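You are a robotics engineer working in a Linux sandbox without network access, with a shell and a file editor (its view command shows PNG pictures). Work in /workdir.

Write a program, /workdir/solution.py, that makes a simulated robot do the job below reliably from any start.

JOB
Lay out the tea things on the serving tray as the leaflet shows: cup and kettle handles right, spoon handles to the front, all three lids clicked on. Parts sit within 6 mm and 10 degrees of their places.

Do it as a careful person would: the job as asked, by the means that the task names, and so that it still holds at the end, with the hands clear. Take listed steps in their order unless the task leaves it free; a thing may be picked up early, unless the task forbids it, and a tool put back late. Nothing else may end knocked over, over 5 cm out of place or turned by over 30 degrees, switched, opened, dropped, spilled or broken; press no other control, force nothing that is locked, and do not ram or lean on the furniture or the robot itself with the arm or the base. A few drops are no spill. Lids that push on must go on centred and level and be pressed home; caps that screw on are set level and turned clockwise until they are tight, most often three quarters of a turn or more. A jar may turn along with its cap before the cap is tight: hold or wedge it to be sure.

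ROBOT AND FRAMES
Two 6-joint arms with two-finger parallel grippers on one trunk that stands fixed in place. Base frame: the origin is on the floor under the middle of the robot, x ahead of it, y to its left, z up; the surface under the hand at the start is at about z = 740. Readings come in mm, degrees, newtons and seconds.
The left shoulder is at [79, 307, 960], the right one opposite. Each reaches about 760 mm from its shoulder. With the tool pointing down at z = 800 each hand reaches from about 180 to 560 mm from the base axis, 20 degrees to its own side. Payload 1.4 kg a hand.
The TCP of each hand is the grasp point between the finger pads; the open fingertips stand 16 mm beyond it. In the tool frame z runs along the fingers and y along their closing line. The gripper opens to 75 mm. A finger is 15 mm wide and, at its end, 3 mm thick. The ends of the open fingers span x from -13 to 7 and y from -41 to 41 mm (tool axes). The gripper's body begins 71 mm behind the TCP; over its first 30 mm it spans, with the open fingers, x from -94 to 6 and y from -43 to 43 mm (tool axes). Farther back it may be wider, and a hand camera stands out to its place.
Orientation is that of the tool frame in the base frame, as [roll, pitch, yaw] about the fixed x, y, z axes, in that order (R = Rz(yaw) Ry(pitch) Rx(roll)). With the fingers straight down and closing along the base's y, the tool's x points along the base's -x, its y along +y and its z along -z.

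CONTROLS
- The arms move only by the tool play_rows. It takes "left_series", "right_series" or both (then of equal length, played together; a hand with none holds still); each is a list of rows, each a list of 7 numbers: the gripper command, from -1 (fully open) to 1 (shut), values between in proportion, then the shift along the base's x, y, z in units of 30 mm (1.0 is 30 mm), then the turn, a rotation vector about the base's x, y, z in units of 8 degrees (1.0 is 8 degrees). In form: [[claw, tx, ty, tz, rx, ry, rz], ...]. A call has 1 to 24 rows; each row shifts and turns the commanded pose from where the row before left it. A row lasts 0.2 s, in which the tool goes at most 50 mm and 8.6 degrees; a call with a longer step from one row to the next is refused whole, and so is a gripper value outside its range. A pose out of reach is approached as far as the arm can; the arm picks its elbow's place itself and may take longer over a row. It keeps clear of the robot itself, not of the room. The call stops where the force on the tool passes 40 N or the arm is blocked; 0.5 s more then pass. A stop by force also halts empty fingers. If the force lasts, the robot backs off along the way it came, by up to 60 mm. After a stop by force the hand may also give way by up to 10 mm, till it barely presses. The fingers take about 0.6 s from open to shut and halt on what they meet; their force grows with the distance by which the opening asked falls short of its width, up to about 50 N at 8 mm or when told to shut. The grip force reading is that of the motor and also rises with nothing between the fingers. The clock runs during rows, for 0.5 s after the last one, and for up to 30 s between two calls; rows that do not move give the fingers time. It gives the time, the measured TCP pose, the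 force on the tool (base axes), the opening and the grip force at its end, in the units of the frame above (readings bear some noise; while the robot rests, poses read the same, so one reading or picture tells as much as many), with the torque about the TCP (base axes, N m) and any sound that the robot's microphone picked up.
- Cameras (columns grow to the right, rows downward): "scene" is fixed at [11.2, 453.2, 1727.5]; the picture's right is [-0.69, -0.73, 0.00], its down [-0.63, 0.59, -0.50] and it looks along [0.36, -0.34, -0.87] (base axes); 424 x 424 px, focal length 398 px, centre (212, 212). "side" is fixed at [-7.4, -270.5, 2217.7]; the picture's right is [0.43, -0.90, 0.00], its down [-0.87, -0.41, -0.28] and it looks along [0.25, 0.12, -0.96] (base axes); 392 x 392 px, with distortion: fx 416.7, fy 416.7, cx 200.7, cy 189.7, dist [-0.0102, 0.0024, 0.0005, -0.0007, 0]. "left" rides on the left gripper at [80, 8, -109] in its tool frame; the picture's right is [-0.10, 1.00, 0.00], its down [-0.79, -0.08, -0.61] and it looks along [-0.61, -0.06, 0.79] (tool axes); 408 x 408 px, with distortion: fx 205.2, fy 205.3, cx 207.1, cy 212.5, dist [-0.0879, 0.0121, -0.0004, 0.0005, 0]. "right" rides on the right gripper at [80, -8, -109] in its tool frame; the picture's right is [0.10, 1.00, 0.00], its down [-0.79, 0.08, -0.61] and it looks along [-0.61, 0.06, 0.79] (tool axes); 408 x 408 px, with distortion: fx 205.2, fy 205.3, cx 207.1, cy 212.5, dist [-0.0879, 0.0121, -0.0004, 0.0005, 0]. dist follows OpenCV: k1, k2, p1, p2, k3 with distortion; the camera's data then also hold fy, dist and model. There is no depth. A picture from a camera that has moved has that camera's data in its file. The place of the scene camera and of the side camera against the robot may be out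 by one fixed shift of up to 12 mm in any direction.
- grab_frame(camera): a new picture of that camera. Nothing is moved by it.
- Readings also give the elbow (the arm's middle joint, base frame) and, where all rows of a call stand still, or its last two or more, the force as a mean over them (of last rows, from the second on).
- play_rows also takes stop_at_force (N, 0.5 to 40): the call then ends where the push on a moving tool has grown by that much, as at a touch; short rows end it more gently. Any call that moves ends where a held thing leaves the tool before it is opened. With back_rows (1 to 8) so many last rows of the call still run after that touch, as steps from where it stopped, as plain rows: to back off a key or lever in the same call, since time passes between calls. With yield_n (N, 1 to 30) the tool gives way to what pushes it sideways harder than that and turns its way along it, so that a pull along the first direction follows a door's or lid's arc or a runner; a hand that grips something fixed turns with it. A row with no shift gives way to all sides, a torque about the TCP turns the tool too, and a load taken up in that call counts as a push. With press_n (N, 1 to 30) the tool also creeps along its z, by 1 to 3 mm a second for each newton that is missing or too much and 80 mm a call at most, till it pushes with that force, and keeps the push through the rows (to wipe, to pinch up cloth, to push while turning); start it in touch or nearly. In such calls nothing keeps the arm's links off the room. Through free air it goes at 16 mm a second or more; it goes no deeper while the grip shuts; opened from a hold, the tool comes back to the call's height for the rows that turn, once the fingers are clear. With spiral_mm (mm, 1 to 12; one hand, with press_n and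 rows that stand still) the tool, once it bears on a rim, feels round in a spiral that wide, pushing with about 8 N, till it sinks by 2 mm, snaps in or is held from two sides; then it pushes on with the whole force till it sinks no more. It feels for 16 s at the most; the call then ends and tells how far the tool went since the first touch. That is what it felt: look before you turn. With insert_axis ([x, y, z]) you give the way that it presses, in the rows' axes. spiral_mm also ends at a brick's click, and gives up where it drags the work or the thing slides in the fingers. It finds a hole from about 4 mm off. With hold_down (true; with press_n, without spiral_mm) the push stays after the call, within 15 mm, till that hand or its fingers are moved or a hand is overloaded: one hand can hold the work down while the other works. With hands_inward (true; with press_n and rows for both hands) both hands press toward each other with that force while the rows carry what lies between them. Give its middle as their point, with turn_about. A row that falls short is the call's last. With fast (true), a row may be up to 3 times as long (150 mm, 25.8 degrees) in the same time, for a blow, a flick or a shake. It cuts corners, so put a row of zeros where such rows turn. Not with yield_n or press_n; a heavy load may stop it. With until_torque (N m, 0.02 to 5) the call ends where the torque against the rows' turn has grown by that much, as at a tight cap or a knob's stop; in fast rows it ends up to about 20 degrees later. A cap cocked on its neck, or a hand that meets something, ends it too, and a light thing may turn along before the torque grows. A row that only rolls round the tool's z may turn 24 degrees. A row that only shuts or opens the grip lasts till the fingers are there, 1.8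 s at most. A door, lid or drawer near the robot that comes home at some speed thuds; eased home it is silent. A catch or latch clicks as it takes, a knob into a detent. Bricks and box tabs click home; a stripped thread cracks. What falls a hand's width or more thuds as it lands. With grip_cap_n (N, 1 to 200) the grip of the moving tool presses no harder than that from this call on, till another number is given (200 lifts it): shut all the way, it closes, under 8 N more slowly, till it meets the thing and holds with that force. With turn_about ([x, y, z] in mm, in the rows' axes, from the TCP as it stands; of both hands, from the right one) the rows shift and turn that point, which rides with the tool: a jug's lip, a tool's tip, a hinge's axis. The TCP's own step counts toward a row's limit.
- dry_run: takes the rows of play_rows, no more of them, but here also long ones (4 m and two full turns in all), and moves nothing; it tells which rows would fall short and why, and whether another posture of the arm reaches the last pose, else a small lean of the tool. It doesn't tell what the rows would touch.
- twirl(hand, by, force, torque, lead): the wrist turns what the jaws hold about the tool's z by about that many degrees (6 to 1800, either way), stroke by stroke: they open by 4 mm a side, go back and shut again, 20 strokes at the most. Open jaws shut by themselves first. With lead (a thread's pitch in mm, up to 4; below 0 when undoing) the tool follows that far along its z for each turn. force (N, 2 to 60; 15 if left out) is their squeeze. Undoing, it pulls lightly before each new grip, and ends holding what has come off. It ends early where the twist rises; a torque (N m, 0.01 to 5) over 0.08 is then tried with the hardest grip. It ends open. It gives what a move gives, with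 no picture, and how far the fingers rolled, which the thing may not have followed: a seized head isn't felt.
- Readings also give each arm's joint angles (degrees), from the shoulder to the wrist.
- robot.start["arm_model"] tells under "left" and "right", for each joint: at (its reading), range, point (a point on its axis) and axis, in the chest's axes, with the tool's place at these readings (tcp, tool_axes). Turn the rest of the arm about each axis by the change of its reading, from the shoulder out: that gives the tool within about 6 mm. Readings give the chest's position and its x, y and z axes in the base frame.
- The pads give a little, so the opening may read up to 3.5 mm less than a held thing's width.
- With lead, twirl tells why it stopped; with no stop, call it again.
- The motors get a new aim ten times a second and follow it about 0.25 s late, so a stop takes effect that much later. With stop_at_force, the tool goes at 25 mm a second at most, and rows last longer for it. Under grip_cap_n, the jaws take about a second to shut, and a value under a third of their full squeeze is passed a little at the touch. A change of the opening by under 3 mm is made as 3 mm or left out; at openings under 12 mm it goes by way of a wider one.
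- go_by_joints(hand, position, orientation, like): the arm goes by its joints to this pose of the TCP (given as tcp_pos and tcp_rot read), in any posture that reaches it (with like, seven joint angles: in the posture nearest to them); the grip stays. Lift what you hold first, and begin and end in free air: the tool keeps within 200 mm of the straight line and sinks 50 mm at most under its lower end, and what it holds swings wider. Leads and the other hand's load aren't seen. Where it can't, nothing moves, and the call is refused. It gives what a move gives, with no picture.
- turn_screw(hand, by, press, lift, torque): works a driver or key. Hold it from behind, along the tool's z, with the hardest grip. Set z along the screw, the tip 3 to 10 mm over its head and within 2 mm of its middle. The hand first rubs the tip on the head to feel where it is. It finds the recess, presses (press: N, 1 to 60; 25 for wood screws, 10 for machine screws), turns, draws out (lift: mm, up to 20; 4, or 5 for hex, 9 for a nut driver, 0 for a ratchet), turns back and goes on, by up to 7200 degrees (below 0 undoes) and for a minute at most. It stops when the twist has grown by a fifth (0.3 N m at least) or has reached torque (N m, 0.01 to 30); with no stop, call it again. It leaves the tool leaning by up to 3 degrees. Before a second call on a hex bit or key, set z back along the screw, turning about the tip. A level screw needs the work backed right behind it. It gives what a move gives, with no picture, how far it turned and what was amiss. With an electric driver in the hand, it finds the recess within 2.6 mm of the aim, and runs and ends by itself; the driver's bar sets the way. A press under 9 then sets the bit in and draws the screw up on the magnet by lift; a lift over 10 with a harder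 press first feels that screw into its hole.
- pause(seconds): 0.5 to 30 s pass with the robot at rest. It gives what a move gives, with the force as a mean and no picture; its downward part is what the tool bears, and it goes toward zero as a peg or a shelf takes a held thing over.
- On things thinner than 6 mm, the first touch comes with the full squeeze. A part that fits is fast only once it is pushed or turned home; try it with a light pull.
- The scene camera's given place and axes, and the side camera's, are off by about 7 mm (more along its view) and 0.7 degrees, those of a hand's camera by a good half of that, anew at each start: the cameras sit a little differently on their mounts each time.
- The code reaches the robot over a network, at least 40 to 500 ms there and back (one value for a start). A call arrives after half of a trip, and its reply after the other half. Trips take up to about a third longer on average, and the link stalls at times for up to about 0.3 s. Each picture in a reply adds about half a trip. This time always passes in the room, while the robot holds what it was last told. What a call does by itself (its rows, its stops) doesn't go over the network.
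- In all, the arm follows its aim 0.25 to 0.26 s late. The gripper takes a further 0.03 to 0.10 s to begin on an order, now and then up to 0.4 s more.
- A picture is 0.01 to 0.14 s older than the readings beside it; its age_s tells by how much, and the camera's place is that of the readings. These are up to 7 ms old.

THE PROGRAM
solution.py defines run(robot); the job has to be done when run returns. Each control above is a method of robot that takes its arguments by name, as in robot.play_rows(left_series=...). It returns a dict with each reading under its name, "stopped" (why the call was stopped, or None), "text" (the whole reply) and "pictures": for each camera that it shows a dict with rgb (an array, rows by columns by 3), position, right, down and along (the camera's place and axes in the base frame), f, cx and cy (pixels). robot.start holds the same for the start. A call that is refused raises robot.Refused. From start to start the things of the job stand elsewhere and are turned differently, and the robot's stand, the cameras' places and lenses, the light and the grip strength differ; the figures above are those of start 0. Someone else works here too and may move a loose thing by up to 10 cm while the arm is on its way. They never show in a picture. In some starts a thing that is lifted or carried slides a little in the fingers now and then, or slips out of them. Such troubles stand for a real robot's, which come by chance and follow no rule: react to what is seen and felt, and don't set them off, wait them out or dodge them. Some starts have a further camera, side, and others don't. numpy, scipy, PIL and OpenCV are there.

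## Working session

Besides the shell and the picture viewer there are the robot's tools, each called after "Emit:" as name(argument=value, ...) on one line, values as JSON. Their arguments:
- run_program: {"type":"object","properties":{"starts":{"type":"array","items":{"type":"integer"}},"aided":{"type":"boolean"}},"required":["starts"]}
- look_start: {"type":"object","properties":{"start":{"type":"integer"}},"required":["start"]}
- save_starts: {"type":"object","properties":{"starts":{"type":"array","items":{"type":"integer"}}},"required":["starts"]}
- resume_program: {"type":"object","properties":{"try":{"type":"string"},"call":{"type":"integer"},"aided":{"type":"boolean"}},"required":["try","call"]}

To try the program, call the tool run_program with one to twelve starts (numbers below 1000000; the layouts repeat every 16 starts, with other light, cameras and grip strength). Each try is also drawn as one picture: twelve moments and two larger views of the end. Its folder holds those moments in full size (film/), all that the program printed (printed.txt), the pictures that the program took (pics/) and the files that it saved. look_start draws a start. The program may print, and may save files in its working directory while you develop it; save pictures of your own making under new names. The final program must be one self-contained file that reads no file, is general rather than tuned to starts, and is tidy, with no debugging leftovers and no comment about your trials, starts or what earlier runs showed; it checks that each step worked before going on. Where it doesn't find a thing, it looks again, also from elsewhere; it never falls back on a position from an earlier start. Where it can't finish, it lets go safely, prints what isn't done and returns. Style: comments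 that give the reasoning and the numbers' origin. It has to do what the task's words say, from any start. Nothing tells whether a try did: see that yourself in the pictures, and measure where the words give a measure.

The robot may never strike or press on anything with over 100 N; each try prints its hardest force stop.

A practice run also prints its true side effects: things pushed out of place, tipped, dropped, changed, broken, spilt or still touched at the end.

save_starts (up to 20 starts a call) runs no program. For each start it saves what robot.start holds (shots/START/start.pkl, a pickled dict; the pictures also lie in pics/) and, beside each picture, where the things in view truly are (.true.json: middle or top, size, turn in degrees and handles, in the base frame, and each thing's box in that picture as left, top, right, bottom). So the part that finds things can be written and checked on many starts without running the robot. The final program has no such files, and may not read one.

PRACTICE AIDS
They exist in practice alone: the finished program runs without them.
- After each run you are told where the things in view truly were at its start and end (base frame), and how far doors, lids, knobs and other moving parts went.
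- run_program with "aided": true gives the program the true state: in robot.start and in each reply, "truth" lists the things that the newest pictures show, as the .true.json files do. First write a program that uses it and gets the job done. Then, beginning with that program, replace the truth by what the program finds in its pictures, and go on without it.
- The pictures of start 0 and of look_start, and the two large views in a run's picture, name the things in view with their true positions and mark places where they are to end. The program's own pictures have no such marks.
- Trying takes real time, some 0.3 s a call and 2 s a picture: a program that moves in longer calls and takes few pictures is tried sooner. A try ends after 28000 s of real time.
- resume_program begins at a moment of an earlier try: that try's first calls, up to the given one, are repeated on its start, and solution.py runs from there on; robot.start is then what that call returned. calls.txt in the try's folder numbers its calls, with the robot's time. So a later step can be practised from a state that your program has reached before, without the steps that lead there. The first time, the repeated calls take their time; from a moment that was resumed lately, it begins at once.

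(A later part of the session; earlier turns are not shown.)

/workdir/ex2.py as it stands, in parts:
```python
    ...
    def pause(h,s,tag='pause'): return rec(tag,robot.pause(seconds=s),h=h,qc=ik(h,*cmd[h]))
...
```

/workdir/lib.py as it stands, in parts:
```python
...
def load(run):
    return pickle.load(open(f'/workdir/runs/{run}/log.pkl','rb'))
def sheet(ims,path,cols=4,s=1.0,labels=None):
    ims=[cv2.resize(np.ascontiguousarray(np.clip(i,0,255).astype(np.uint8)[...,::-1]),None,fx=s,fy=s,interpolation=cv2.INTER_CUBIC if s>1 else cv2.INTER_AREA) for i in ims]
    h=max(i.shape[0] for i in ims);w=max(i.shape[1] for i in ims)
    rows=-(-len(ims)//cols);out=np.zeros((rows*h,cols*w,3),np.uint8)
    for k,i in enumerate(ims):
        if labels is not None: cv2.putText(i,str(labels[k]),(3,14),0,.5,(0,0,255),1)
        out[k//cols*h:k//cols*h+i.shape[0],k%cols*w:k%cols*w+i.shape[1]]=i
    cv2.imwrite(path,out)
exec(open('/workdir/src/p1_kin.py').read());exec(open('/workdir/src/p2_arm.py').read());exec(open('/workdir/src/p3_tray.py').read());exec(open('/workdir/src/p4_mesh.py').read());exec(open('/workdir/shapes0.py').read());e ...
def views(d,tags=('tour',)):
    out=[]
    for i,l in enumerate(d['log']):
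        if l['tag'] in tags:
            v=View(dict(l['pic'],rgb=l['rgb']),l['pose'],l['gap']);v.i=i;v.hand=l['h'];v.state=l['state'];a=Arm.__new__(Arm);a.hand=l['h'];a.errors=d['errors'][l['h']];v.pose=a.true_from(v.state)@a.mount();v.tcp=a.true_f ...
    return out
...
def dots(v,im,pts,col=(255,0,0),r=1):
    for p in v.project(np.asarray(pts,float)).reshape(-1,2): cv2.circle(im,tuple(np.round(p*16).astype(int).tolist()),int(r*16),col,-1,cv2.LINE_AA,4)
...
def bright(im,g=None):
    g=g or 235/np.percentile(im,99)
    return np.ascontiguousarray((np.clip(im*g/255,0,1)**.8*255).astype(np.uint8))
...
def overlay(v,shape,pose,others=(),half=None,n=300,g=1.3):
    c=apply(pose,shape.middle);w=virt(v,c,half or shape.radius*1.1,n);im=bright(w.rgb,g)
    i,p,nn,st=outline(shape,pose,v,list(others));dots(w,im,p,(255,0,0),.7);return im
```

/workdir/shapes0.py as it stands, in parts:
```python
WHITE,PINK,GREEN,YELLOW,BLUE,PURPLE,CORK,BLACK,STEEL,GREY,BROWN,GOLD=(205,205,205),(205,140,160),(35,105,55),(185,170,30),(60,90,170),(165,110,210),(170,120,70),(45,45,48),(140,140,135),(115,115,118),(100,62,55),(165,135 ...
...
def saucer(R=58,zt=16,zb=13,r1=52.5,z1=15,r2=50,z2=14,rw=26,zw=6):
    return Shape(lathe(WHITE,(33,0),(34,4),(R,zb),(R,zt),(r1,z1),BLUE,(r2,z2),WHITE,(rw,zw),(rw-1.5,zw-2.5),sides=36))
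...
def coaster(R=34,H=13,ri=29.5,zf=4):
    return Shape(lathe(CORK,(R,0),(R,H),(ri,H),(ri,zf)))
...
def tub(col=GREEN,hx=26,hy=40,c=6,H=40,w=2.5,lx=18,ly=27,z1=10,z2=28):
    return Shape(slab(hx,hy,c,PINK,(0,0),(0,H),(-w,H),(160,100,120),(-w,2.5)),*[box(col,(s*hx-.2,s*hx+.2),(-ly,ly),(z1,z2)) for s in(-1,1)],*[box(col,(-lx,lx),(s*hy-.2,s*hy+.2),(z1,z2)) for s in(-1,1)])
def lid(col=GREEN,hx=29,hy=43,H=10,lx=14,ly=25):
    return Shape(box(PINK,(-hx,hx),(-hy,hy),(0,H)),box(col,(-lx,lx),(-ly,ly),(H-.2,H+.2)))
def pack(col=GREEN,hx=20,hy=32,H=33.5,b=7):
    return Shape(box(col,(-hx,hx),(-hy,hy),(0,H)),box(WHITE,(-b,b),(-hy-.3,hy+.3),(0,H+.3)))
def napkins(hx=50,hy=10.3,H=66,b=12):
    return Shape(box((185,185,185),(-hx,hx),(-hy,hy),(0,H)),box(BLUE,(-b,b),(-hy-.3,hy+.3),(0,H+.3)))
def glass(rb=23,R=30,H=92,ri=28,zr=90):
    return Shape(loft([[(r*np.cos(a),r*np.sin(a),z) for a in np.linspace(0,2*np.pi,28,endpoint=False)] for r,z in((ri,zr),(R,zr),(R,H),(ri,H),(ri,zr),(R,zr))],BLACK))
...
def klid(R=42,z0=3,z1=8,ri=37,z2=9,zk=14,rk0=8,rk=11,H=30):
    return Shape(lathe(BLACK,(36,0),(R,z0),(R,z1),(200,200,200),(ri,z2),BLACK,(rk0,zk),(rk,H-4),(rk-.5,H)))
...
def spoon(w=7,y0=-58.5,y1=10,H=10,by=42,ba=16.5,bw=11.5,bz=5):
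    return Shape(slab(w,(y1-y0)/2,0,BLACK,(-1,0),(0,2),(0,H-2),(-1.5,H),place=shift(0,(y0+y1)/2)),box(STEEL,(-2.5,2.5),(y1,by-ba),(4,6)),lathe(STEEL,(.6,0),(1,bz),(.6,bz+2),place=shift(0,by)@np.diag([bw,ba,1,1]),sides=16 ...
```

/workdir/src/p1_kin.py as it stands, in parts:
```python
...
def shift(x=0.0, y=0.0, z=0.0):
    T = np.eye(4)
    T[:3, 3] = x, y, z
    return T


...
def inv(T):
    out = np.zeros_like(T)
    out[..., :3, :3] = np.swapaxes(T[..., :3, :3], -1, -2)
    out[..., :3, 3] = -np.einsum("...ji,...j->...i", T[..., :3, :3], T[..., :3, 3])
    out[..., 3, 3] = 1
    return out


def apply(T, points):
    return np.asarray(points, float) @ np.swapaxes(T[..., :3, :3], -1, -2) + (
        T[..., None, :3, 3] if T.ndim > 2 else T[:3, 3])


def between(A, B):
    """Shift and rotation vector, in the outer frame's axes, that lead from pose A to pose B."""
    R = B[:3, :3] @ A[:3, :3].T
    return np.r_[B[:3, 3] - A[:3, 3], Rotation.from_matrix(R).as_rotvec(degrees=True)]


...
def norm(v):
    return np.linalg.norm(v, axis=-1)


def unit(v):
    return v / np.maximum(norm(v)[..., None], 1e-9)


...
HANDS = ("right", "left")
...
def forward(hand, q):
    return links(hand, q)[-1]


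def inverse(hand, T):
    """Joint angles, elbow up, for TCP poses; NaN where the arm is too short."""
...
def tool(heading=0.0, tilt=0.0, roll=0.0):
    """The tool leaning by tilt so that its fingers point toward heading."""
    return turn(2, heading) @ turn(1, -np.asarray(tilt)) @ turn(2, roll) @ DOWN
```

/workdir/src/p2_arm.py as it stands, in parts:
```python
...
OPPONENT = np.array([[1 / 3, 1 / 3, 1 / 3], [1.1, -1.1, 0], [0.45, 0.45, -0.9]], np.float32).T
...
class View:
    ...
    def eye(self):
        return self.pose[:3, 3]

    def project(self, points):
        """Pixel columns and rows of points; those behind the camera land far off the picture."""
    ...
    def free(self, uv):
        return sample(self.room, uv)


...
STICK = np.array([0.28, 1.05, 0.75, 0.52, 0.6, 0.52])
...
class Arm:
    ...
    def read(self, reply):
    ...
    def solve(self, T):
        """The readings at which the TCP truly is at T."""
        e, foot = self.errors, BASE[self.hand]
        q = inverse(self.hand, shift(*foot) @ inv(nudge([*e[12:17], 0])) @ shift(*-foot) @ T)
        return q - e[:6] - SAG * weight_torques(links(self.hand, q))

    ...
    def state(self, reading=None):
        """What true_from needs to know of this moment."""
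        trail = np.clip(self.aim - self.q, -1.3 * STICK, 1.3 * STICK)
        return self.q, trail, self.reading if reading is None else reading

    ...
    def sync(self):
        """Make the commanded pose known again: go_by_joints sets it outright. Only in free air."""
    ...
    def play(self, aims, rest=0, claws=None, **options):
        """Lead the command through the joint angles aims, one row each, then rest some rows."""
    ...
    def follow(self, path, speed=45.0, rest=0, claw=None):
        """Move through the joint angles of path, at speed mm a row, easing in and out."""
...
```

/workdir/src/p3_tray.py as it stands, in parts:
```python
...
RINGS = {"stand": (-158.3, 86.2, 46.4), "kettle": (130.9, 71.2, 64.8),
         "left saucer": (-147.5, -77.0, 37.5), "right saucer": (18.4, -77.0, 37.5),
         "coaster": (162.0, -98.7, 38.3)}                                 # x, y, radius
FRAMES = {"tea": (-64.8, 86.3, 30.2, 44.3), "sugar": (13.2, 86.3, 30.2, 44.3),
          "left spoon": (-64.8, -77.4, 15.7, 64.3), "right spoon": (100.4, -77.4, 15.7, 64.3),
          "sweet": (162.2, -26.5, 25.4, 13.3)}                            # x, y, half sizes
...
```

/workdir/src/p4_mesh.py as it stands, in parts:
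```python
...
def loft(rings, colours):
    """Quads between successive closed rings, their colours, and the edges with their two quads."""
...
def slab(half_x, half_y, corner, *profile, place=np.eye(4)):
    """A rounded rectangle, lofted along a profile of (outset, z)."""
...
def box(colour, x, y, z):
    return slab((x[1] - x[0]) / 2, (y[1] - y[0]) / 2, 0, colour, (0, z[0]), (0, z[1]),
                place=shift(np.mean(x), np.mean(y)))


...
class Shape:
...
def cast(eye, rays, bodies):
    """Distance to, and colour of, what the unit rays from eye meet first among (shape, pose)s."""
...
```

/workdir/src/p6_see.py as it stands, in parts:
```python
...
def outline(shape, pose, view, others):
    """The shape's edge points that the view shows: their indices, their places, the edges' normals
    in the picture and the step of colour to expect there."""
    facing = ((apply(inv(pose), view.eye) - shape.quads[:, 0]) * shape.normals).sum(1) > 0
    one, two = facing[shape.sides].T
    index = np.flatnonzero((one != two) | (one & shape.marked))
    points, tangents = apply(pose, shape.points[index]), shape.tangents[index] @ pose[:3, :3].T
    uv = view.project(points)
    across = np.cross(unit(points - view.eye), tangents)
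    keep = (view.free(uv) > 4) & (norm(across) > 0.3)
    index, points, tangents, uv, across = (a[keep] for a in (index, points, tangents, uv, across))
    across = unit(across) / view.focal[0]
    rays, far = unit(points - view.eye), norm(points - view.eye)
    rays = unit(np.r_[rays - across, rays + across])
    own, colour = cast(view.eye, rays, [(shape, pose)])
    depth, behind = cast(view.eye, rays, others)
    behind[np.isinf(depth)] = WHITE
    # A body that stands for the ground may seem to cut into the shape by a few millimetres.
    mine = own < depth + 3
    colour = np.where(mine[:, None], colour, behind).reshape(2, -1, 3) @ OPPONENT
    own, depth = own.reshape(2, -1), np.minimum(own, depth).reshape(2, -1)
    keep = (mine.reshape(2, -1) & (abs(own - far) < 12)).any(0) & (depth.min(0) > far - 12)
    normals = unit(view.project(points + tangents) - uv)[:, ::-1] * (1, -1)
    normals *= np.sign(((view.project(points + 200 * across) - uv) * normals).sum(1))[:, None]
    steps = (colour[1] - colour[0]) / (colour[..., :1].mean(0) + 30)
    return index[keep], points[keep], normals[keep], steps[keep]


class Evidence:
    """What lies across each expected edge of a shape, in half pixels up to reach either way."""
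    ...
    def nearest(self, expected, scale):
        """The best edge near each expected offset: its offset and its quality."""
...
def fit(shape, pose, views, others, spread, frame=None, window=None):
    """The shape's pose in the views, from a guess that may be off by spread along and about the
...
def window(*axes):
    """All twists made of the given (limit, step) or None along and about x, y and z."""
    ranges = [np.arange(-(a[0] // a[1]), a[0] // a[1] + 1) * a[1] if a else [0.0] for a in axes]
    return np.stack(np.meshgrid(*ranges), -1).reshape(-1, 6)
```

```bash
cd /workdir; cat > t24.py <<'E'
from lib import *
import inspect,functools,sys
D={r:load('006_start'+r) for r in ('5','7','12')}
V={r:{v.i:v for v in views(D[r])} for r in D}
out=pickle.load(open('poses0.pkl','rb'))
def floor(z): return [(Shape(box(GREY,(150,700),(300,700),(z-1,z)),step=500),np.eye(4))]
FIX=dict(saucer='R',cup='R H',coaster='R H',stand='R H',tub='hx hy H',pack='hy',napkins='hx H',glass='R H rb',kettle='R H',spoon='y0',lid='',klid='',sweet='')
def shapefit(k,mk,insts,fix,rounds=5,par=None):
    par=dict({n:p.default for n,p in inspect.signature(mk).parameters.items() if n!='col'},**(par or {}));free=[n for n in par if n not in fix.split()];p0=dict(par)
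    for it in range(rounds):
        sh=mk(**par);dS=[]
        for n in free:
            s2=mk(**dict(par,**{n:par[n]+.1}));e=s2.ends[sh.edge];dS.append((e[:,0]+sh.share*(e[:,1]-e[:,0])-sh.points)/.1)
        dS=np.array(dS);K=len(free);H=np.eye(K)/4**2;g=-np.array([par[n]-p0[n] for n in free])/4**2;sc=[]
        for j,(vs,p,oth) in enumerate(insts):
            p,s,n=fit(sh,p,vs,oth,np.array([30,30,5,.3,.3,30]));insts[j]=(vs,p,oth);sc.append(s)
            Hi=np.zeros((K+6,K+6));gi=np.zeros(K+6);Hi[K:,K:]=np.diag(1/np.square([30,30,5,.2,.2,30]))
            for v in vs:
                sp=np.array([.7,.7,.7,.15,.15,.15]);pv=fit(sh,p,[v],oth,sp)[0];x0=between(np.eye(4),inv(p)@pv)
                E=Evidence(sh,pv,[v],oth,pv,6)
                if len(E.weight)<12: continue
                _,idx,uv,nn=E.parts[0];scale=(3,2,1.5,1.2,1)[min(it,4)];o,q=E.nearest(np.zeros(len(idx)),scale);w=E.weight*q/(1+(o/scale*1.5)**2)/1.5**2
                Js=((v.project(apply(pv,sh.points[idx]+.1*dS[:,idx]))-uv)*nn).sum(-1).T/.1
                A=np.c_[Js,E.rates,E.rates];o=o+E.rates@x0;Hv=(A.T*w)@A;gv=(A.T*w)@o;Hv[K+6:,K+6:]+=np.diag(1/sp**2)
                S=Hv[:K+6,K+6:]@np.linalg.inv(Hv[K+6:,K+6:]);Hi+=Hv[:K+6,:K+6]-S@Hv[K+6:,:K+6];gi+=gv[:K+6]-S@gv[K+6:]
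            S=Hi[:K,K:]@np.linalg.inv(Hi[K:,K:]);H+=Hi[:K,:K]-S@Hi[K:,:K];g+=gi[:K]-S@gi[K:]
        dx=np.linalg.solve(H,g)
        for n,x in zip(free,dx): par[n]+=x
    sd=np.sqrt(np.diag(np.linalg.inv(H)))
    print(k,np.round(np.mean(sc),2),'z',np.round([i[1][2,3] for i in insts],1),' '.join(f"{n}={par[n]:.1f}"+('?' if s>.6 else '') for n,s in zip(free,sd)))
    return par
if __name__=='__main__':
  ims=[];lab=[];PAR={}
  for k in sys.argv[1:] or FIX:
    mk=globals()[k] if k!='pack' else functools.partial(pack,YELLOW)
    insts=[([V[r][i] for i in ii],p,floor(742) if o else []) for r,ii,p,o in out[k]]
    PAR[k]=shapefit(k,mk,insts,FIX[k]);sh=mk(**PAR[k])
    for j,f in ((0,0),(-1,0),(-1,-1)):
        vs,p,oth=insts[j];v=sorted(vs[:6],key=lambda v:unit(v.eye-p[:3,3])[2])[f];pv=fit(sh,p,[v],oth,np.array([.7,.7,.7,.15,.15,.15]))[0]
        ims.append(overlay(v,sh,pv,oth,n=280,g=1.5 if oth else 1.2))
  sheet(ims,'v/a.png',7)
E
OMP_NUM_THREADS=1 python3 t24.py
```

```text
saucer 0.63 z [739.1 739.6 738.8 739.2 739.6 740. ] zt=15.3? zb=15.2? r1=52.8 z1=15.1? r2=50.0 z2=13.8? rw=27.6 zw=6.5?
cup 0.45 z [738.  737.3 737.7 738.1 737.3 737.8] rb=27.9 ri=27.6 z1=50.1 z2=54.9 rf=27.1 zf=7.2 h1=53.0 hz1=52.8 hz2=18.4 hr=3.8
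coaster 0.58 z [738.2 738.1 737.4] ri=29.8 zf=1.4
stand 0.61 z [737.6 739.6 737.8] hb=6.6 a=36.0 b=30.0 yi=14.7 yo=15.6
tub 0.37 z [736.7 737.  737. ] c=8.6 w=2.9 lx=15.0 ly=24.8 z1=12.3 z2=25.9
pack 0.59 z [736.7 738.4 737.5] hx=19.7 H=32.8 b=7.1
napkins 0.73 z [741.2 741.5 743.1] hy=10.5 b=12.8
glass 0.78 z [741.9 742.7 744. ] ri=27.3 zr=91.8
kettle 0.6 z [740.9 741.3 743.1] rb=59.5 zb=8.8 zm=12.5? r2=58.0 z2=40.5? rn=40.6 zc=122.2 ri=37.0 hx=101.6 hz1=117.6 hz2=34.5 hr=8.8 sx=65.5?
spoon 0.52 z [738.9 737.9 739.1 738.5 737.6 738.7] w=5.8 y1=5.2 H=10.9 by=41.1 ba=17.8 bw=14.3 bz=3.7
lid 0.53 z [738.  738.7 738.3] hx=29.5 hy=43.2 H=11.0 lx=14.6 ly=25.5
klid 0.62 z [739.6 737.6 739.9] R=38.9 z0=1.9? z1=10.8? ri=35.1 z2=10.2? zk=12.2? rk0=8.8 rk=11.8 H=29.9?
sweet 0.33 z [737.6 736.5 730. ] bx=11.7 by=7.9 H=14.9? L=20.4 wy=8.7 wz=7.1?
```

View /workdir/v/a.png

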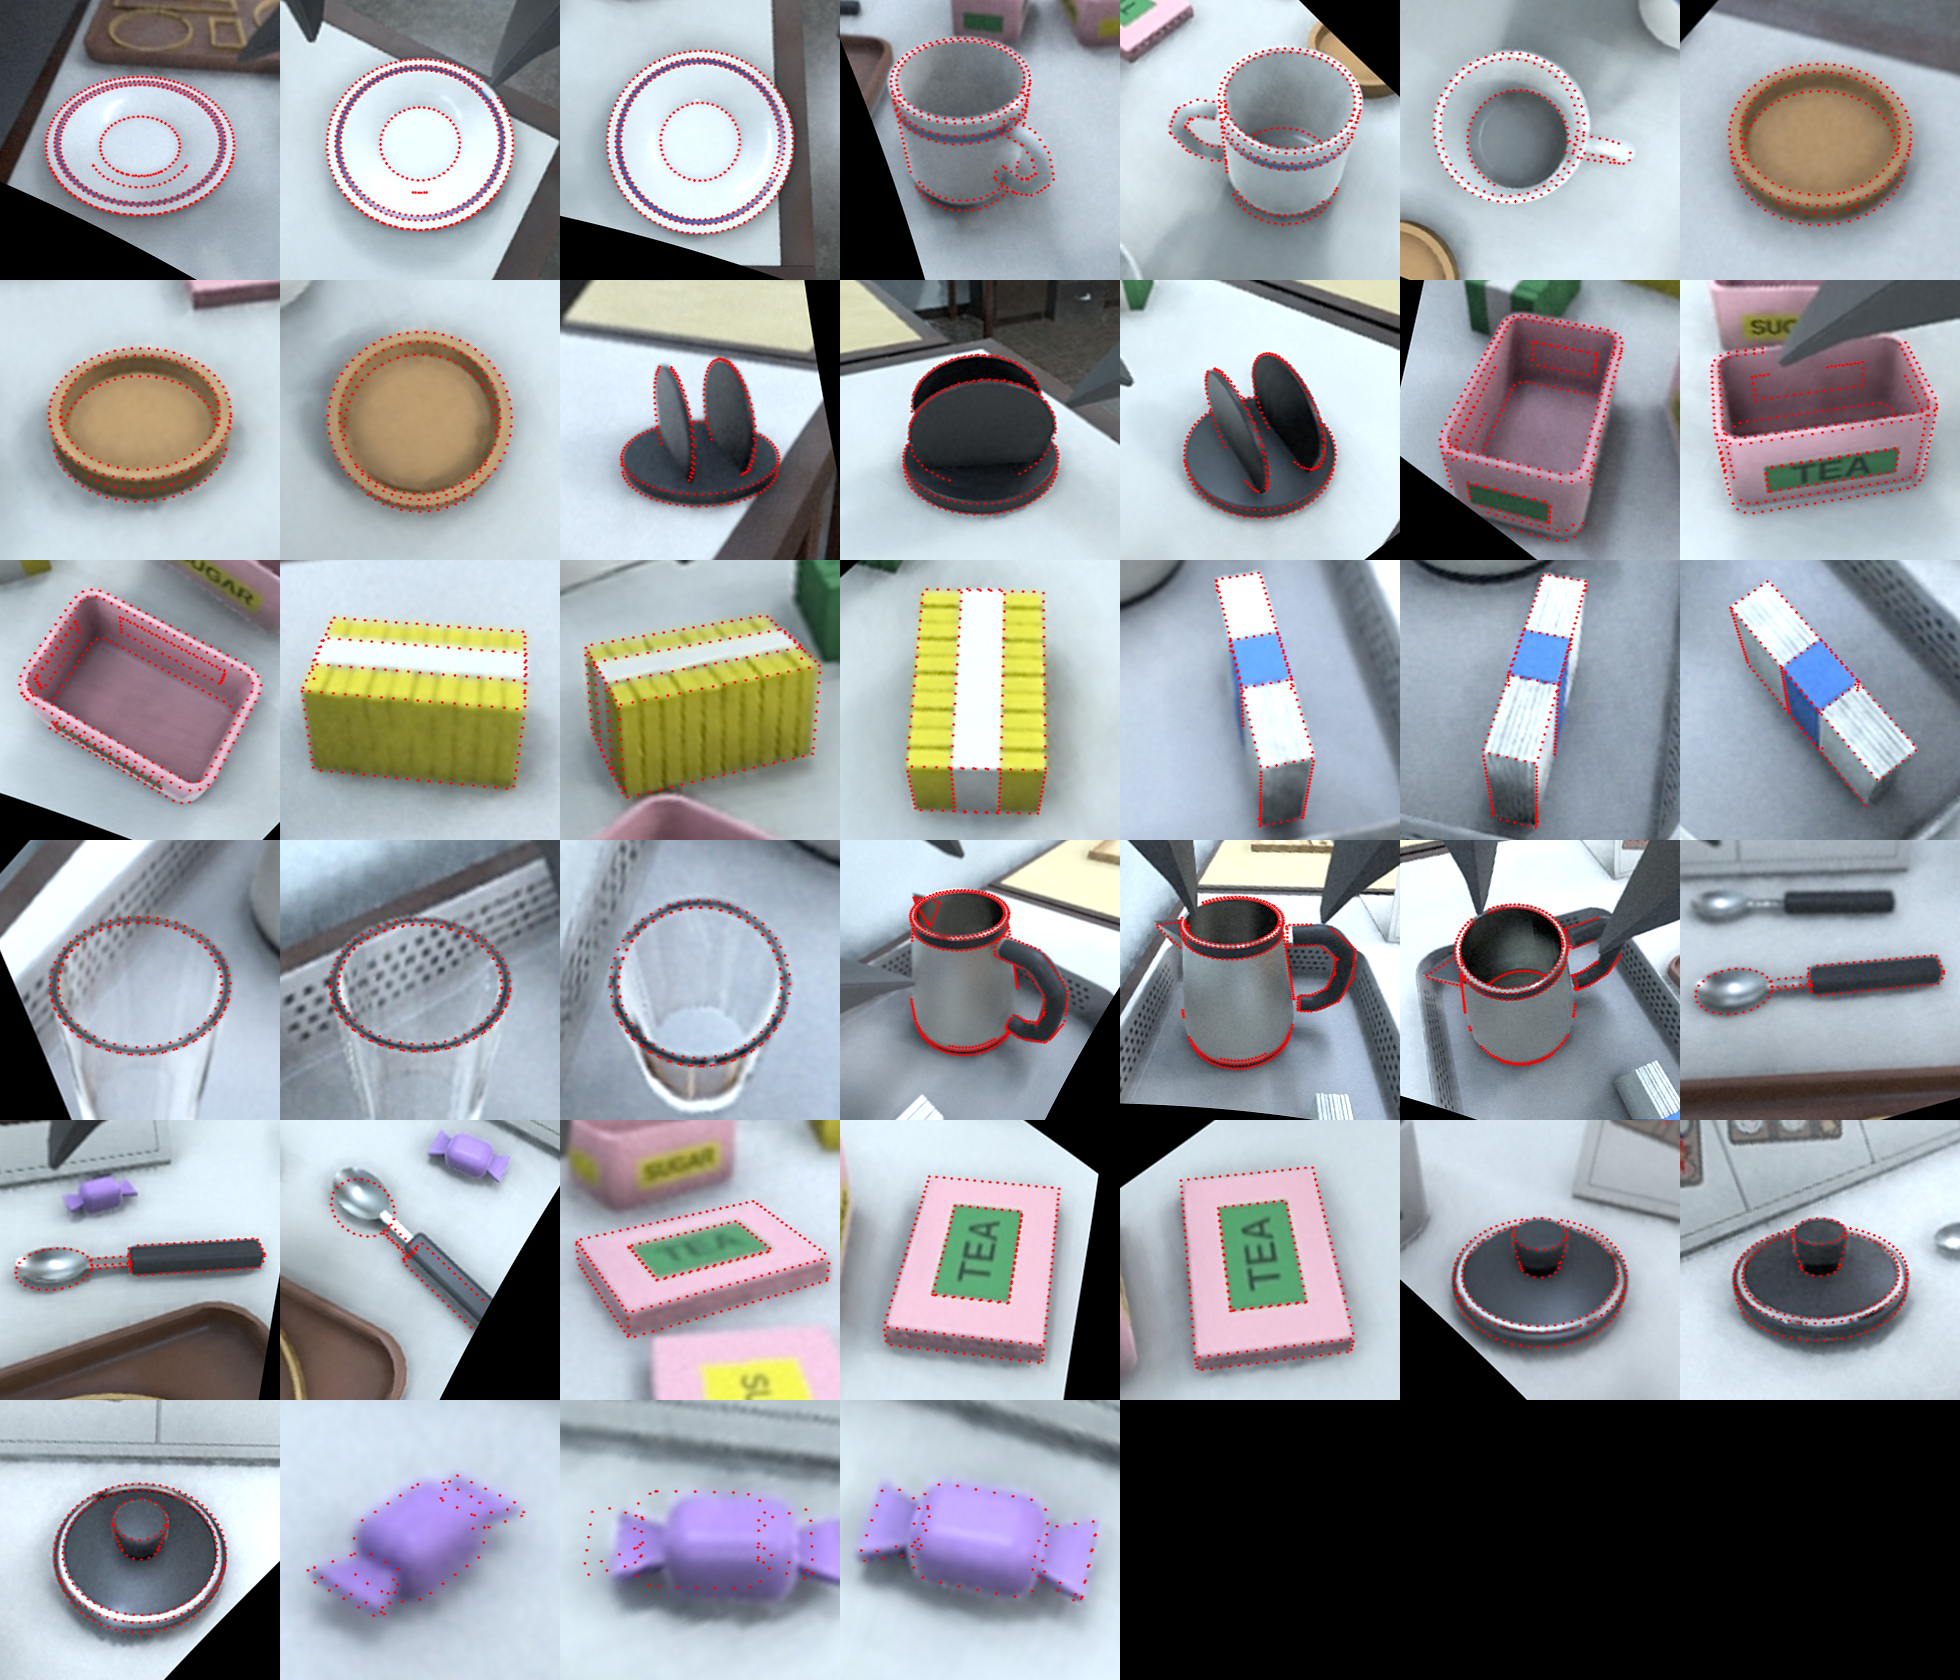

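```bash
cd /workdir; python3 - <<'E'
s=open('src/p6_see.py').read()
a=s.index('    uv = view.project(points)\n    across');b=s.index('    normals = unit(view.project')
s=s[:a]+'''    uv, rays, far = view.project(points), unit(points - view.eye), norm(points - view.eye)
    across = np.cross(rays, tangents)
    keep = (view.free(uv) > 4) & (norm(across) > 0.3)
    keep[keep] = cast(view.eye, rays[keep], [(shape, pose)])[0] > far[keep] - 1
    index, points, tangents, uv, rays, far, across = (
        a[keep] for a in (index, points, tangents, uv, rays, far, across))
    across = unit(across) / view.focal[0]
    rays = unit(np.r_[rays - across, rays + across])
    own, colour = cast(view.eye, rays, [(shape, pose)])
    depth, behind = cast(view.eye, rays, others)
    behind[np.isinf(depth)] = WHITE
    # What the shape rests on may seem to cut into it by a few millimetres.
    colour = np.where((own < depth + 3)[:, None], colour, behind).reshape(2, -1, 3) @ OPPONENT
    keep = (depth.reshape(2, -1).min(0) > far - 4) & np.isfinite(own.reshape(2, -1)).any(0)
'''+s[b:]
open('src/p6_see.py','w').write(s)
E
cat > t25.py <<'E'
from lib import *
import functools
D={r:load('006_start'+r) for r in ('5','7','12')}
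V={r:{v.i:v for v in views(D[r])} for r in D}
out=pickle.load(open('poses0.pkl','rb'))
S=dict(saucer=saucer(zt=15.3,zb=15,r1=52.8,z1=15.1,z2=13.8,rw=27.6),coaster=coaster(),lid=lid(hx=29.5,H=11),pack=pack(YELLOW,H=33),napkins=napkins(),glass=glass(),tub=tub(c=8,lx=15,ly=25,z1=12.3,z2=26),klid=klid(R=39,ri=35,z1=10,z2=10),spoon=spoon(w=5.8,y1=5.2))
R=[]
for k,sh in S.items():
  for r,ii,p,o in out[k]:
    p=fit(sh,p,[V[r][i] for i in ii],[],np.array([30,30,5,.3,.3,30]))[0]
    for i in ii:
        v=V[r][i];pv,s,n=fit(sh,p,[v],[],np.array([8,8,.5,.3,.3,3]),window=window((8,2),(8,2),None,None,None,None))
        if s>.3 and n>80: R.append((int(r),i,k,between(p,pv)[:2],norm(v.eye-p[:3,3])))
e=np.array([norm(x[3]) for x in R]);print(len(R),np.round(np.percentile(e,[50,75,90,97]),1))
for x in sorted(R,key=lambda x:x[:2]):
    if norm(x[3])>2.2: v=V[str(x[0])][x[1]];print(x[:3],np.round(x[3],1),int(x[4]),np.round(v.state[0]),np.round(v.state[1],1),'eye z',int(v.eye[2]))
E
OMP_NUM_THREADS=1 python3 t25.py
```

```text
213 [0.6 1.  1.5 2. ]
(7, 77, 'pack') [ 0.4 -2.2] 191 [ 22.  43.  -3. -81.   2.  20.] [ 0.1  0.4 -0.2 -0.4 -0.1  0.7] eye z 859
(12, 67, 'pack') [0.6 2.2] 252 [  1.  52. -33. -20.   3. 102.] [-0.   1.4 -1.   0.7 -0.6  0.3] eye z 958
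(12, 80, 'spoon') [3.  1.8] 196 [ 45.  74. -65. -52.   5. -45.] [-0.3  1.4 -1.   0.7 -0.5 -0.6] eye z 896
(12, 82, 'spoon') [2.3 2.3] 212 [ 34.  73. -62. -41.  -2.  65.] [-0.4  1.4 -1.   0.7 -0.8  0.2] eye z 900
```

```bash
cd /workdir; cat > t26.py <<'E'
from t24 import *
def tray(fl=6,rh=9,w=1.5,sc=100,H=18,hx=220,hy=155,c=22,rw=5,sl=5,bo=4):
    k=sc/100
    P=[slab(hx,hy,c,BROWN,(-bo,0),(0,H-2),(-1,H),(-rw,H),(-rw-sl,fl))]
    a=np.linspace(0,2*np.pi,32,endpoint=False);circ=np.c_[np.cos(a),np.sin(a)];sq=np.array([(1,1),(-1,1),(-1,-1),(1,-1)])
    prof=((w,fl),(w,rh),(-w,rh),(-w,fl-.01),(-w,fl-1))
    prof=((w,fl-1),)+prof
    for x,y,r in RINGS.values(): P.append(loft([np.c_[circ*(r*k+d)*1.003+(x*k,y*k),np.full(32,z)] for d,z in prof],GOLD))
    for x,y,a_,b in FRAMES.values(): P.append(loft([np.c_[sq*(a_*k+d,b*k+d)+(x*k,y*k),np.full(4,z)] for d,z in prof],GOLD))
    return Shape(*P,step=9)
insts=[]
for r in D:
    vs=views(D[r],('cal',))
    tv=[v for v in V[r].values() if norm(v.eye[:2]-D[r]['tray'][:2,3])<300 and v.eye[2]<930][::4]
    for h in HANDS: insts.append(([v for v in vs[::3]+tv if v.hand==h],D[r]['tray'],[]))
par=shapefit('tray',tray,insts,'H',5)
sh=tray(**par);vs,p,_=insts[4];ims=[]
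for v in sorted(vs,key=lambda v:v.eye[2])[:3]:
    im=cv2.resize(bright(v.rgb,1.5),None,fx=2.4,fy=2.4,interpolation=cv2.INTER_CUBIC);pv=fit(sh,p,[v],[],np.array([.7,.7,.7,.15,.15,.15]))[0]
    pts=outline(sh,pv,v,[])[1];v.focal=v.focal*2.4;v.centre=v.centre*2.4+.7;dots(v,im,pts,r=.8);ims.append(im[:500])
sheet(ims,'v/a.png',2)
E
OMP_NUM_THREADS=1 python3 t26.py
```

```text
tray 0.56 z [738.7 738.3 737.7 738.6 738.1 738.6] fl=7.8 rh=11.1 w=2.2 sc=99.8 hx=219.4 hy=153.5 c=18.6 rw=3.6 sl=6.0 bo=4.0?
```

View /workdir/v/a.png

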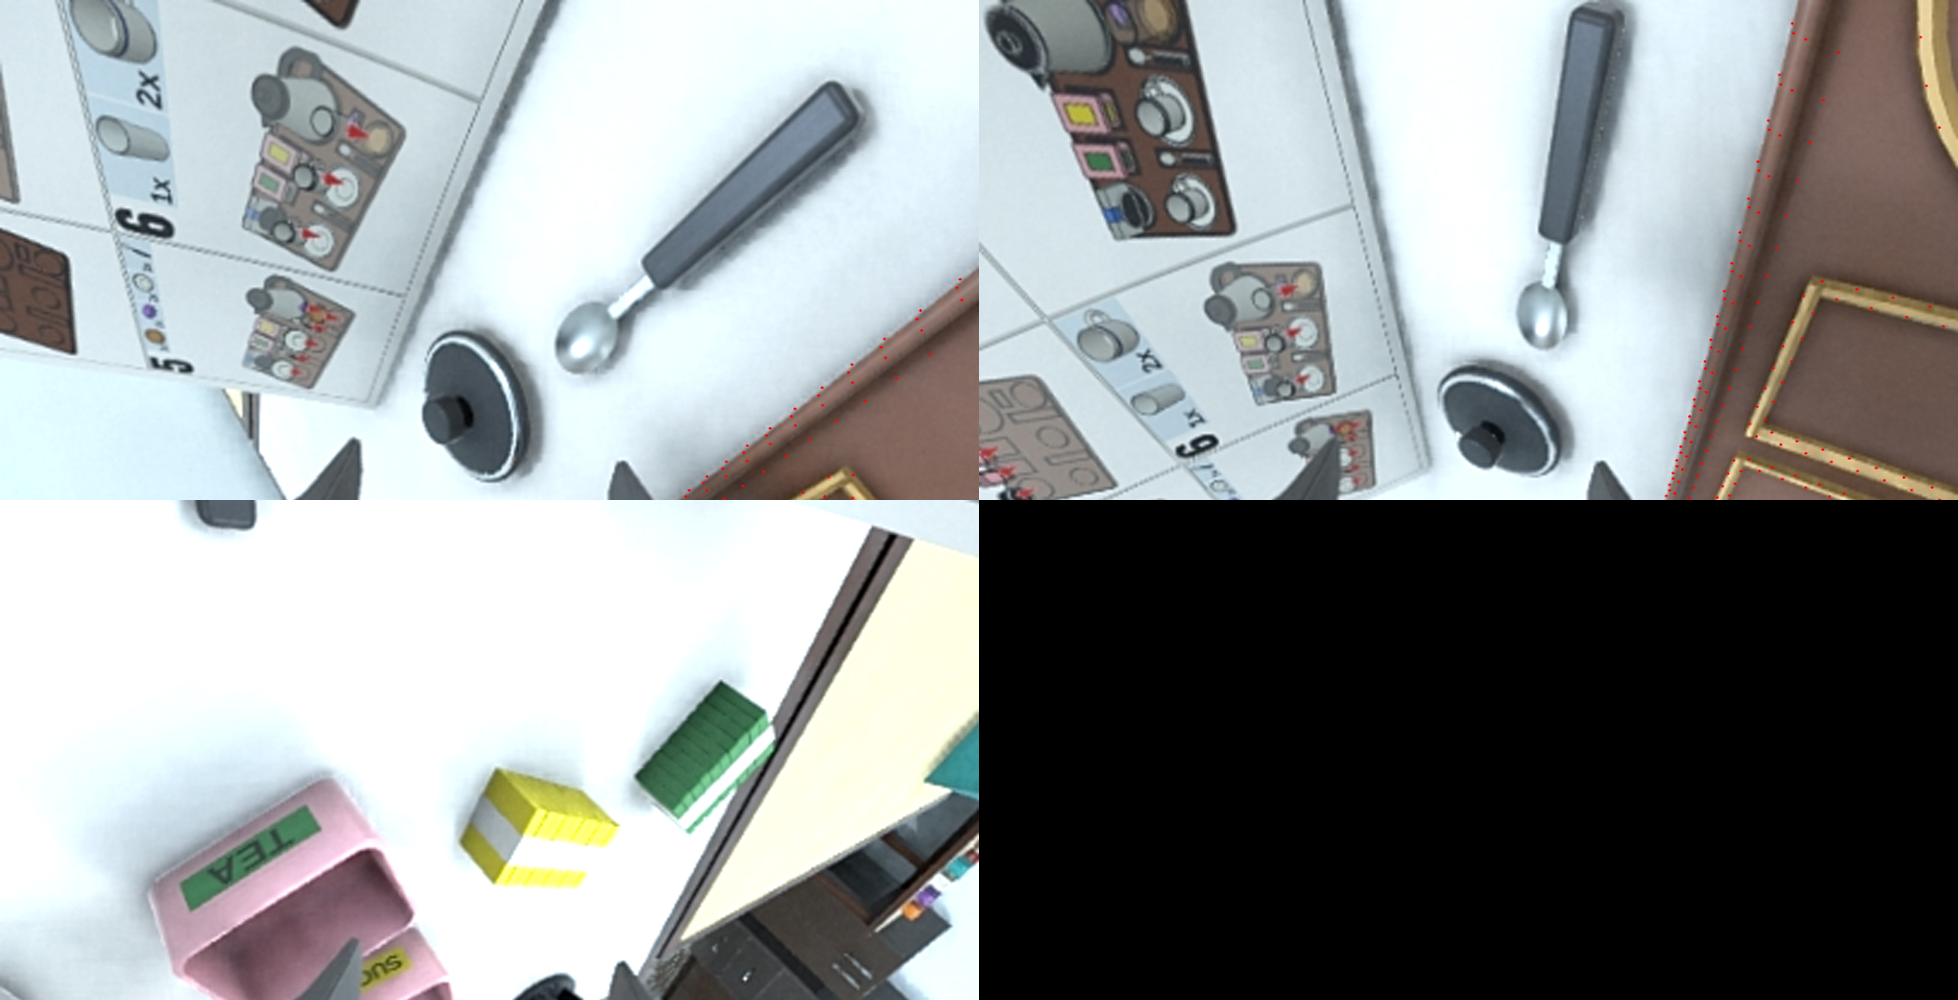

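```bash
cd /workdir; tail -5 runs/006_start16/calls.txt; cat > ex4.py <<'E'

import pickle
def run(robot):
    a=Arm(robot,'right');a.sync();log=[]
    def rec(tag): log.append((tag,a.aim.copy(),a.q.copy(),inverse('right',a.reading),a.reply['t'],a.force.copy(),a.reply['text']))
    for p,R in (((330,-200,900),tool(20)),((580,-330,880),tool(0,40))):
        a.follow([a.solve(shift(*p)@R)],speed=60);rec('go')
        for k in range(3): a.read(robot.pause(seconds=.7));rec('pause')
        q0=a.q.copy()
        a.play([q0-2.5],1);rec('low')
        for x in list(np.arange(-1.6,2.01,.15))+list(np.arange(1.2,-2.3,-.3)): a.play([q0+x]);rec('ramp')
        for k in range(2): a.read(robot.pause(seconds=1.5));rec('pause')
        for amp in (1.0,1.0):
            q1=a.q+np.array([.3,-.3,.3,-.3,.3,-.3])
            a.play([q1+STICK*s*A for A,s in zip(np.repeat(np.linspace(1.7,.5,12),2),np.tile([1,1,-1,-1],6))]);a.play([q1]);rec('dither')
    txt=[]
    for rows in ([[-1,-30/3,0,-60/30,0,0,0]],):
        txt.append(robot.dry_run(right_series=rows)['text'])
    for z in (960,900,860,820,780):
      for y in (-250,-450,-520):
        T=shift(260,y,z)@tool(0);d=between(forward('right',a.aim),T)/(30,30,30,8,8,8)
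        r=robot.dry_run(right_series=[[-1,*d.tolist()]]+[[-1,-10/30,0,0,0,0,0]]*14);txt.append((z,y,r['text']))
    pickle.dump((log,txt),open('log.pkl','wb'))
E
cat src/p1_kin.py src/p2_arm.py ex4.py > solution.py
```

```text
173 255.8 s grab_frame
174 259.5 s play_rows
175 259.7 s grab_frame
176 265.1 s play_rows
177 265.2 s grab_frame
```

Emit:
run_program(starts=[1,2], aided=true)

```text
start 1: the program crashed; ended at 65 s after 54 calls; force stops 0; side effects: none; picture: runs/007_start1/film.png
truly, at the start (base frame, mm): serving tray middle [314.0, 40.0, 749.0], turned -94.0 degrees; small guest kettle middle [431.0, 469.0, 810.0], turned -85.0 degrees; small fluted glass middle [256.0, 509.0, 790.0], turned -85.0 degrees; banded napkin pack middle [282.0, 401.0, 777.0], turned 5.0 degrees; rimmed cork coaster middle [372.0, -513.0, 746.0], turned -16.0 degrees; round napkin stand middle [743.0, -384.0, 768.0], turned 135.0 degrees; blue-rimmed saucer middle [213.0, -304.0, 748.0], turned -82.0 degrees; blue-banded cup middle [356.0, -265.0, 771.0], turned -160.0 degrees; black-handled spoon middle [530.0, -42.0, 745.0], turned 6.0 degrees; blue-rimmed saucer middle [208.0, -453.0, 748.0], turned -85.0 degrees; blue-banded cup middle [370.0, -371.0, 771.0], turned 170.0 degrees; black-handled spoon middle [587.0, -33.0, 745.0], turned -3.0 degrees; pink tea tub middle [611.0, -286.0, 760.0], turned 111.0 degrees; tea bag pack middle [615.0, -168.0, 757.0], turned -132.0 degrees; pink sugar tub middle [478.0, -295.0, 760.0], turned -91.0 degrees; sugar sachet pack middle [745.0, -191.0, 757.0], turned 84.0 degrees
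truly, at the end (base frame, mm): serving tray middle [314.0, 40.0, 749.0], turned -94.0 degrees; small guest kettle middle [431.0, 469.0, 810.0], turned -85.0 degrees; small fluted glass middle [256.0, 509.0, 790.0], turned -85.0 degrees; banded napkin pack middle [282.0, 401.0, 777.0], turned 5.0 degrees; rimmed cork coaster middle [372.0, -513.0, 746.0], turned -16.0 degrees; round napkin stand middle [743.0, -384.0, 768.0], turned 135.0 degrees; blue-rimmed saucer middle [213.0, -304.0, 748.0], turned -82.0 degrees; blue-banded cup middle [356.0, -265.0, 771.0], turned -160.0 degrees; black-handled spoon middle [530.0, -42.0, 745.0], turned 6.0 degrees; blue-rimmed saucer middle [208.0, -453.0, 748.0], turned -85.0 degrees; blue-banded cup middle [370.0, -371.0, 771.0], turned 170.0 degrees; black-handled spoon middle [587.0, -33.0, 745.0], turned -3.0 degrees; pink tea tub middle [611.0, -286.0, 760.0], turned 111.0 degrees; tea bag pack middle [615.0, -168.0, 757.0], turned -132.0 degrees; pink sugar tub middle [478.0, -295.0, 760.0], turned -91.0 degrees; sugar sachet pack middle [745.0, -191.0, 757.0], turned 84.0 degrees
Traceback (most recent call last):
  File "solution.py", line 442, in run
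    a.play([q0-2.5],1);rec('low')
    ~~~~~~^^^^^^^^^^^^
  File "solution.py", line 388, in play
    reply = self.robot.play_rows(**{self.hand + "_series": rows}, **options)
Refused: row 1 steps farther than a row can; nothing moved

start 2: the program crashed; ended at 82 s after 54 calls; force stops 0; side effects: none; picture: runs/007_start2/film.png
truly, at the start (base frame, mm): serving tray middle [375.0, 58.0, 749.0], turned -93.0 degrees; small guest kettle middle [474.0, 465.0, 810.0], turned -95.0 degrees; small fluted glass middle [310.0, 538.0, 790.0], turned -95.0 degrees; banded napkin pack middle [315.0, 427.0, 777.0], turned -5.0 degrees; rimmed cork coaster middle [398.0, -533.0, 746.0], turned -71.0 degrees; round napkin stand middle [731.0, -436.0, 768.0], turned -34.0 degrees; blue-rimmed saucer middle [276.0, -279.0, 748.0], turned -86.0 degrees; blue-banded cup middle [411.0, -236.0, 771.0], turned -179.0 degrees; black-handled spoon middle [582.0, -46.0, 745.0], turned -10.0 degrees; blue-rimmed saucer middle [264.0, -461.0, 748.0], turned 87.0 degrees; blue-banded cup middle [427.0, -394.0, 771.0], turned 63.0 degrees; black-handled spoon middle [644.0, 2.0, 745.0], turned -5.0 degrees; pink tea tub middle [581.0, -260.0, 760.0], turned -88.0 degrees; tea bag pack middle [605.0, -163.0, 757.0], turned -34.0 degrees; pink sugar tub middle [535.0, -342.0, 760.0], turned -83.0 degrees; sugar sachet pack middle [758.0, -295.0, 757.0], turned -71.0 degrees
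truly, at the end (base frame, mm): serving tray middle [375.0, 58.0, 749.0], turned -93.0 degrees; small guest kettle middle [474.0, 465.0, 810.0], turned -95.0 degrees; small fluted glass middle [310.0, 538.0, 790.0], turned -95.0 degrees; banded napkin pack middle [315.0, 427.0, 777.0], turned -5.0 degrees; rimmed cork coaster middle [398.0, -533.0, 746.0], turned -71.0 degrees; round napkin stand middle [731.0, -436.0, 768.0], turned -34.0 degrees; blue-rimmed saucer middle [276.0, -279.0, 748.0], turned -86.0 degrees; blue-banded cup middle [411.0, -236.0, 771.0], turned -179.0 degrees; black-handled spoon middle [582.0, -46.0, 745.0], turned -10.0 degrees; blue-rimmed saucer middle [264.0, -461.0, 748.0], turned 87.0 degrees; blue-banded cup middle [427.0, -394.0, 771.0], turned 63.0 degrees; black-handled spoon middle [644.0, 2.0, 745.0], turned -5.0 degrees; pink tea tub middle [581.0, -260.0, 760.0], turned -88.0 degrees; tea bag pack middle [605.0, -163.0, 757.0], turned -34.0 degrees; pink sugar tub middle [535.0, -342.0, 760.0], turned -83.0 degrees; sugar sachet pack middle [758.0, -295.0, 757.0], turned -71.0 degrees
Traceback (most recent call last):
  File "solution.py", line 442, in run
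    a.play([q0-2.5],1);rec('low')
    ~~~~~~^^^^^^^^^^^^
  File "solution.py", line 388, in play
    reply = self.robot.play_rows(**{self.hand + "_series": rows}, **options)
Refused: row 1 steps farther than a row can; nothing moved
```

```bash
cd /workdir; sed -i "s/a.play(\[q0-2.5\],1)/a.play([q0-.8,q0-1.7,q0-2.5],1)/" ex4.py; cat src/p1_kin.py src/p2_arm.py ex4.py > solution.py
```

```text
(no output)
```

Emit:
run_program(starts=[1], aided=true)

```text
start 1: the program crashed; ended at 104 s after 94 calls; force stops 0; side effects: none; picture: runs/008_start1/film.png
truly, at the start (base frame, mm): serving tray middle [314.0, 40.0, 749.0], turned -94.0 degrees; small guest kettle middle [431.0, 469.0, 810.0], turned -85.0 degrees; small fluted glass middle [256.0, 509.0, 790.0], turned -85.0 degrees; banded napkin pack middle [282.0, 401.0, 777.0], turned 5.0 degrees; rimmed cork coaster middle [372.0, -513.0, 746.0], turned -16.0 degrees; round napkin stand middle [743.0, -384.0, 768.0], turned 135.0 degrees; blue-rimmed saucer middle [213.0, -304.0, 748.0], turned -82.0 degrees; blue-banded cup middle [356.0, -265.0, 771.0], turned -160.0 degrees; black-handled spoon middle [530.0, -42.0, 745.0], turned 6.0 degrees; blue-rimmed saucer middle [208.0, -453.0, 748.0], turned -85.0 degrees; blue-banded cup middle [370.0, -371.0, 771.0], turned 170.0 degrees; black-handled spoon middle [587.0, -33.0, 745.0], turned -3.0 degrees; pink tea tub middle [611.0, -286.0, 760.0], turned 111.0 degrees; tea bag pack middle [615.0, -168.0, 757.0], turned -132.0 degrees; pink sugar tub middle [478.0, -295.0, 760.0], turned -91.0 degrees; sugar sachet pack middle [745.0, -191.0, 757.0], turned 84.0 degrees
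truly, at the end (base frame, mm): serving tray middle [314.0, 40.0, 749.0], turned -94.0 degrees; small guest kettle middle [431.0, 469.0, 810.0], turned -85.0 degrees; small fluted glass middle [256.0, 509.0, 790.0], turned -85.0 degrees; banded napkin pack middle [282.0, 401.0, 777.0], turned 5.0 degrees; rimmed cork coaster middle [372.0, -513.0, 746.0], turned -16.0 degrees; round napkin stand middle [743.0, -384.0, 768.0], turned 135.0 degrees; blue-rimmed saucer middle [213.0, -304.0, 748.0], turned -82.0 degrees; blue-banded cup middle [356.0, -265.0, 771.0], turned -160.0 degrees; black-handled spoon middle [530.0, -42.0, 745.0], turned 6.0 degrees; blue-rimmed saucer middle [208.0, -453.0, 748.0], turned -85.0 degrees; blue-banded cup middle [370.0, -371.0, 771.0], turned 170.0 degrees; black-handled spoon middle [587.0, -33.0, 745.0], turned -3.0 degrees; pink tea tub middle [611.0, -286.0, 760.0], turned 111.0 degrees; tea bag pack middle [615.0, -168.0, 757.0], turned -132.0 degrees; pink sugar tub middle [478.0, -295.0, 760.0], turned -91.0 degrees; sugar sachet pack middle [745.0, -191.0, 757.0], turned 84.0 degrees
Traceback (most recent call last):
  File "solution.py", line 447, in run
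    a.play([q1+STICK*s*A for A,s in zip(np.repeat(np.linspace(1.7,.5,12),2),np.tile([1,1,-1,-1],6))]);a.play([q1]);rec('dither')
    ~~~~~~^^^^^^^^^^^^^^^^^^^^^^^^^^^^^^^^^^^^^^^^^^^^^^^^^^^^^^^^^^^^^^^^^^^^^^^^^^^^^^^^^^^^^^^^^^^
  File "solution.py", line 388, in play
    reply = self.robot.play_rows(**{self.hand + "_series": rows}, **options)
Refused: row 1 steps farther than a row can; nothing moved
```

```bash
cd /workdir; python3 - <<'E'
import pickle,numpy as np
log,txt=pickle.load(open('runs/008_start1/log.pkl','rb'))
np.set_printoptions(precision=2,suppress=True,linewidth=200,formatter={'float':lambda x:f'{x:5.2f}'})
for k,(tag,aim,q,qf,t,f,text) in enumerate(log):
    if tag=='go': q0=qf;print(q)
    if tag!='ramp' or k%2==0: print(f'{tag:6}',aim-q0,qf-q0,aim-qf)
print(log[-1][-1]);print(txt[0][:300])
for z,y,t in txt[1:]: print(z,y,t[:150].replace('\n',' '))
E
```

```text
Traceback (most recent call last):
  File "<stdin>", line 2, in <module>
FileNotFoundError: [Errno 2] No such file or directory: 'runs/008_start1/log.pkl'
```

```bash
cd /workdir; python3 - <<'E'
s=open('ex4.py').read()
s=s.replace("np.tile([1,1,-1,-1],6))]);","np.tile([1,1,-1,-1],6))],fast=True);").replace("    txt=[]\n","    txt=[];pickle.dump((log,['']),open('log.pkl','wb'))\n")
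open('ex4.py','w').write(s)
E
cat src/p1_kin.py src/p2_arm.py ex4.py > solution.py
```

```text
(no output)
```

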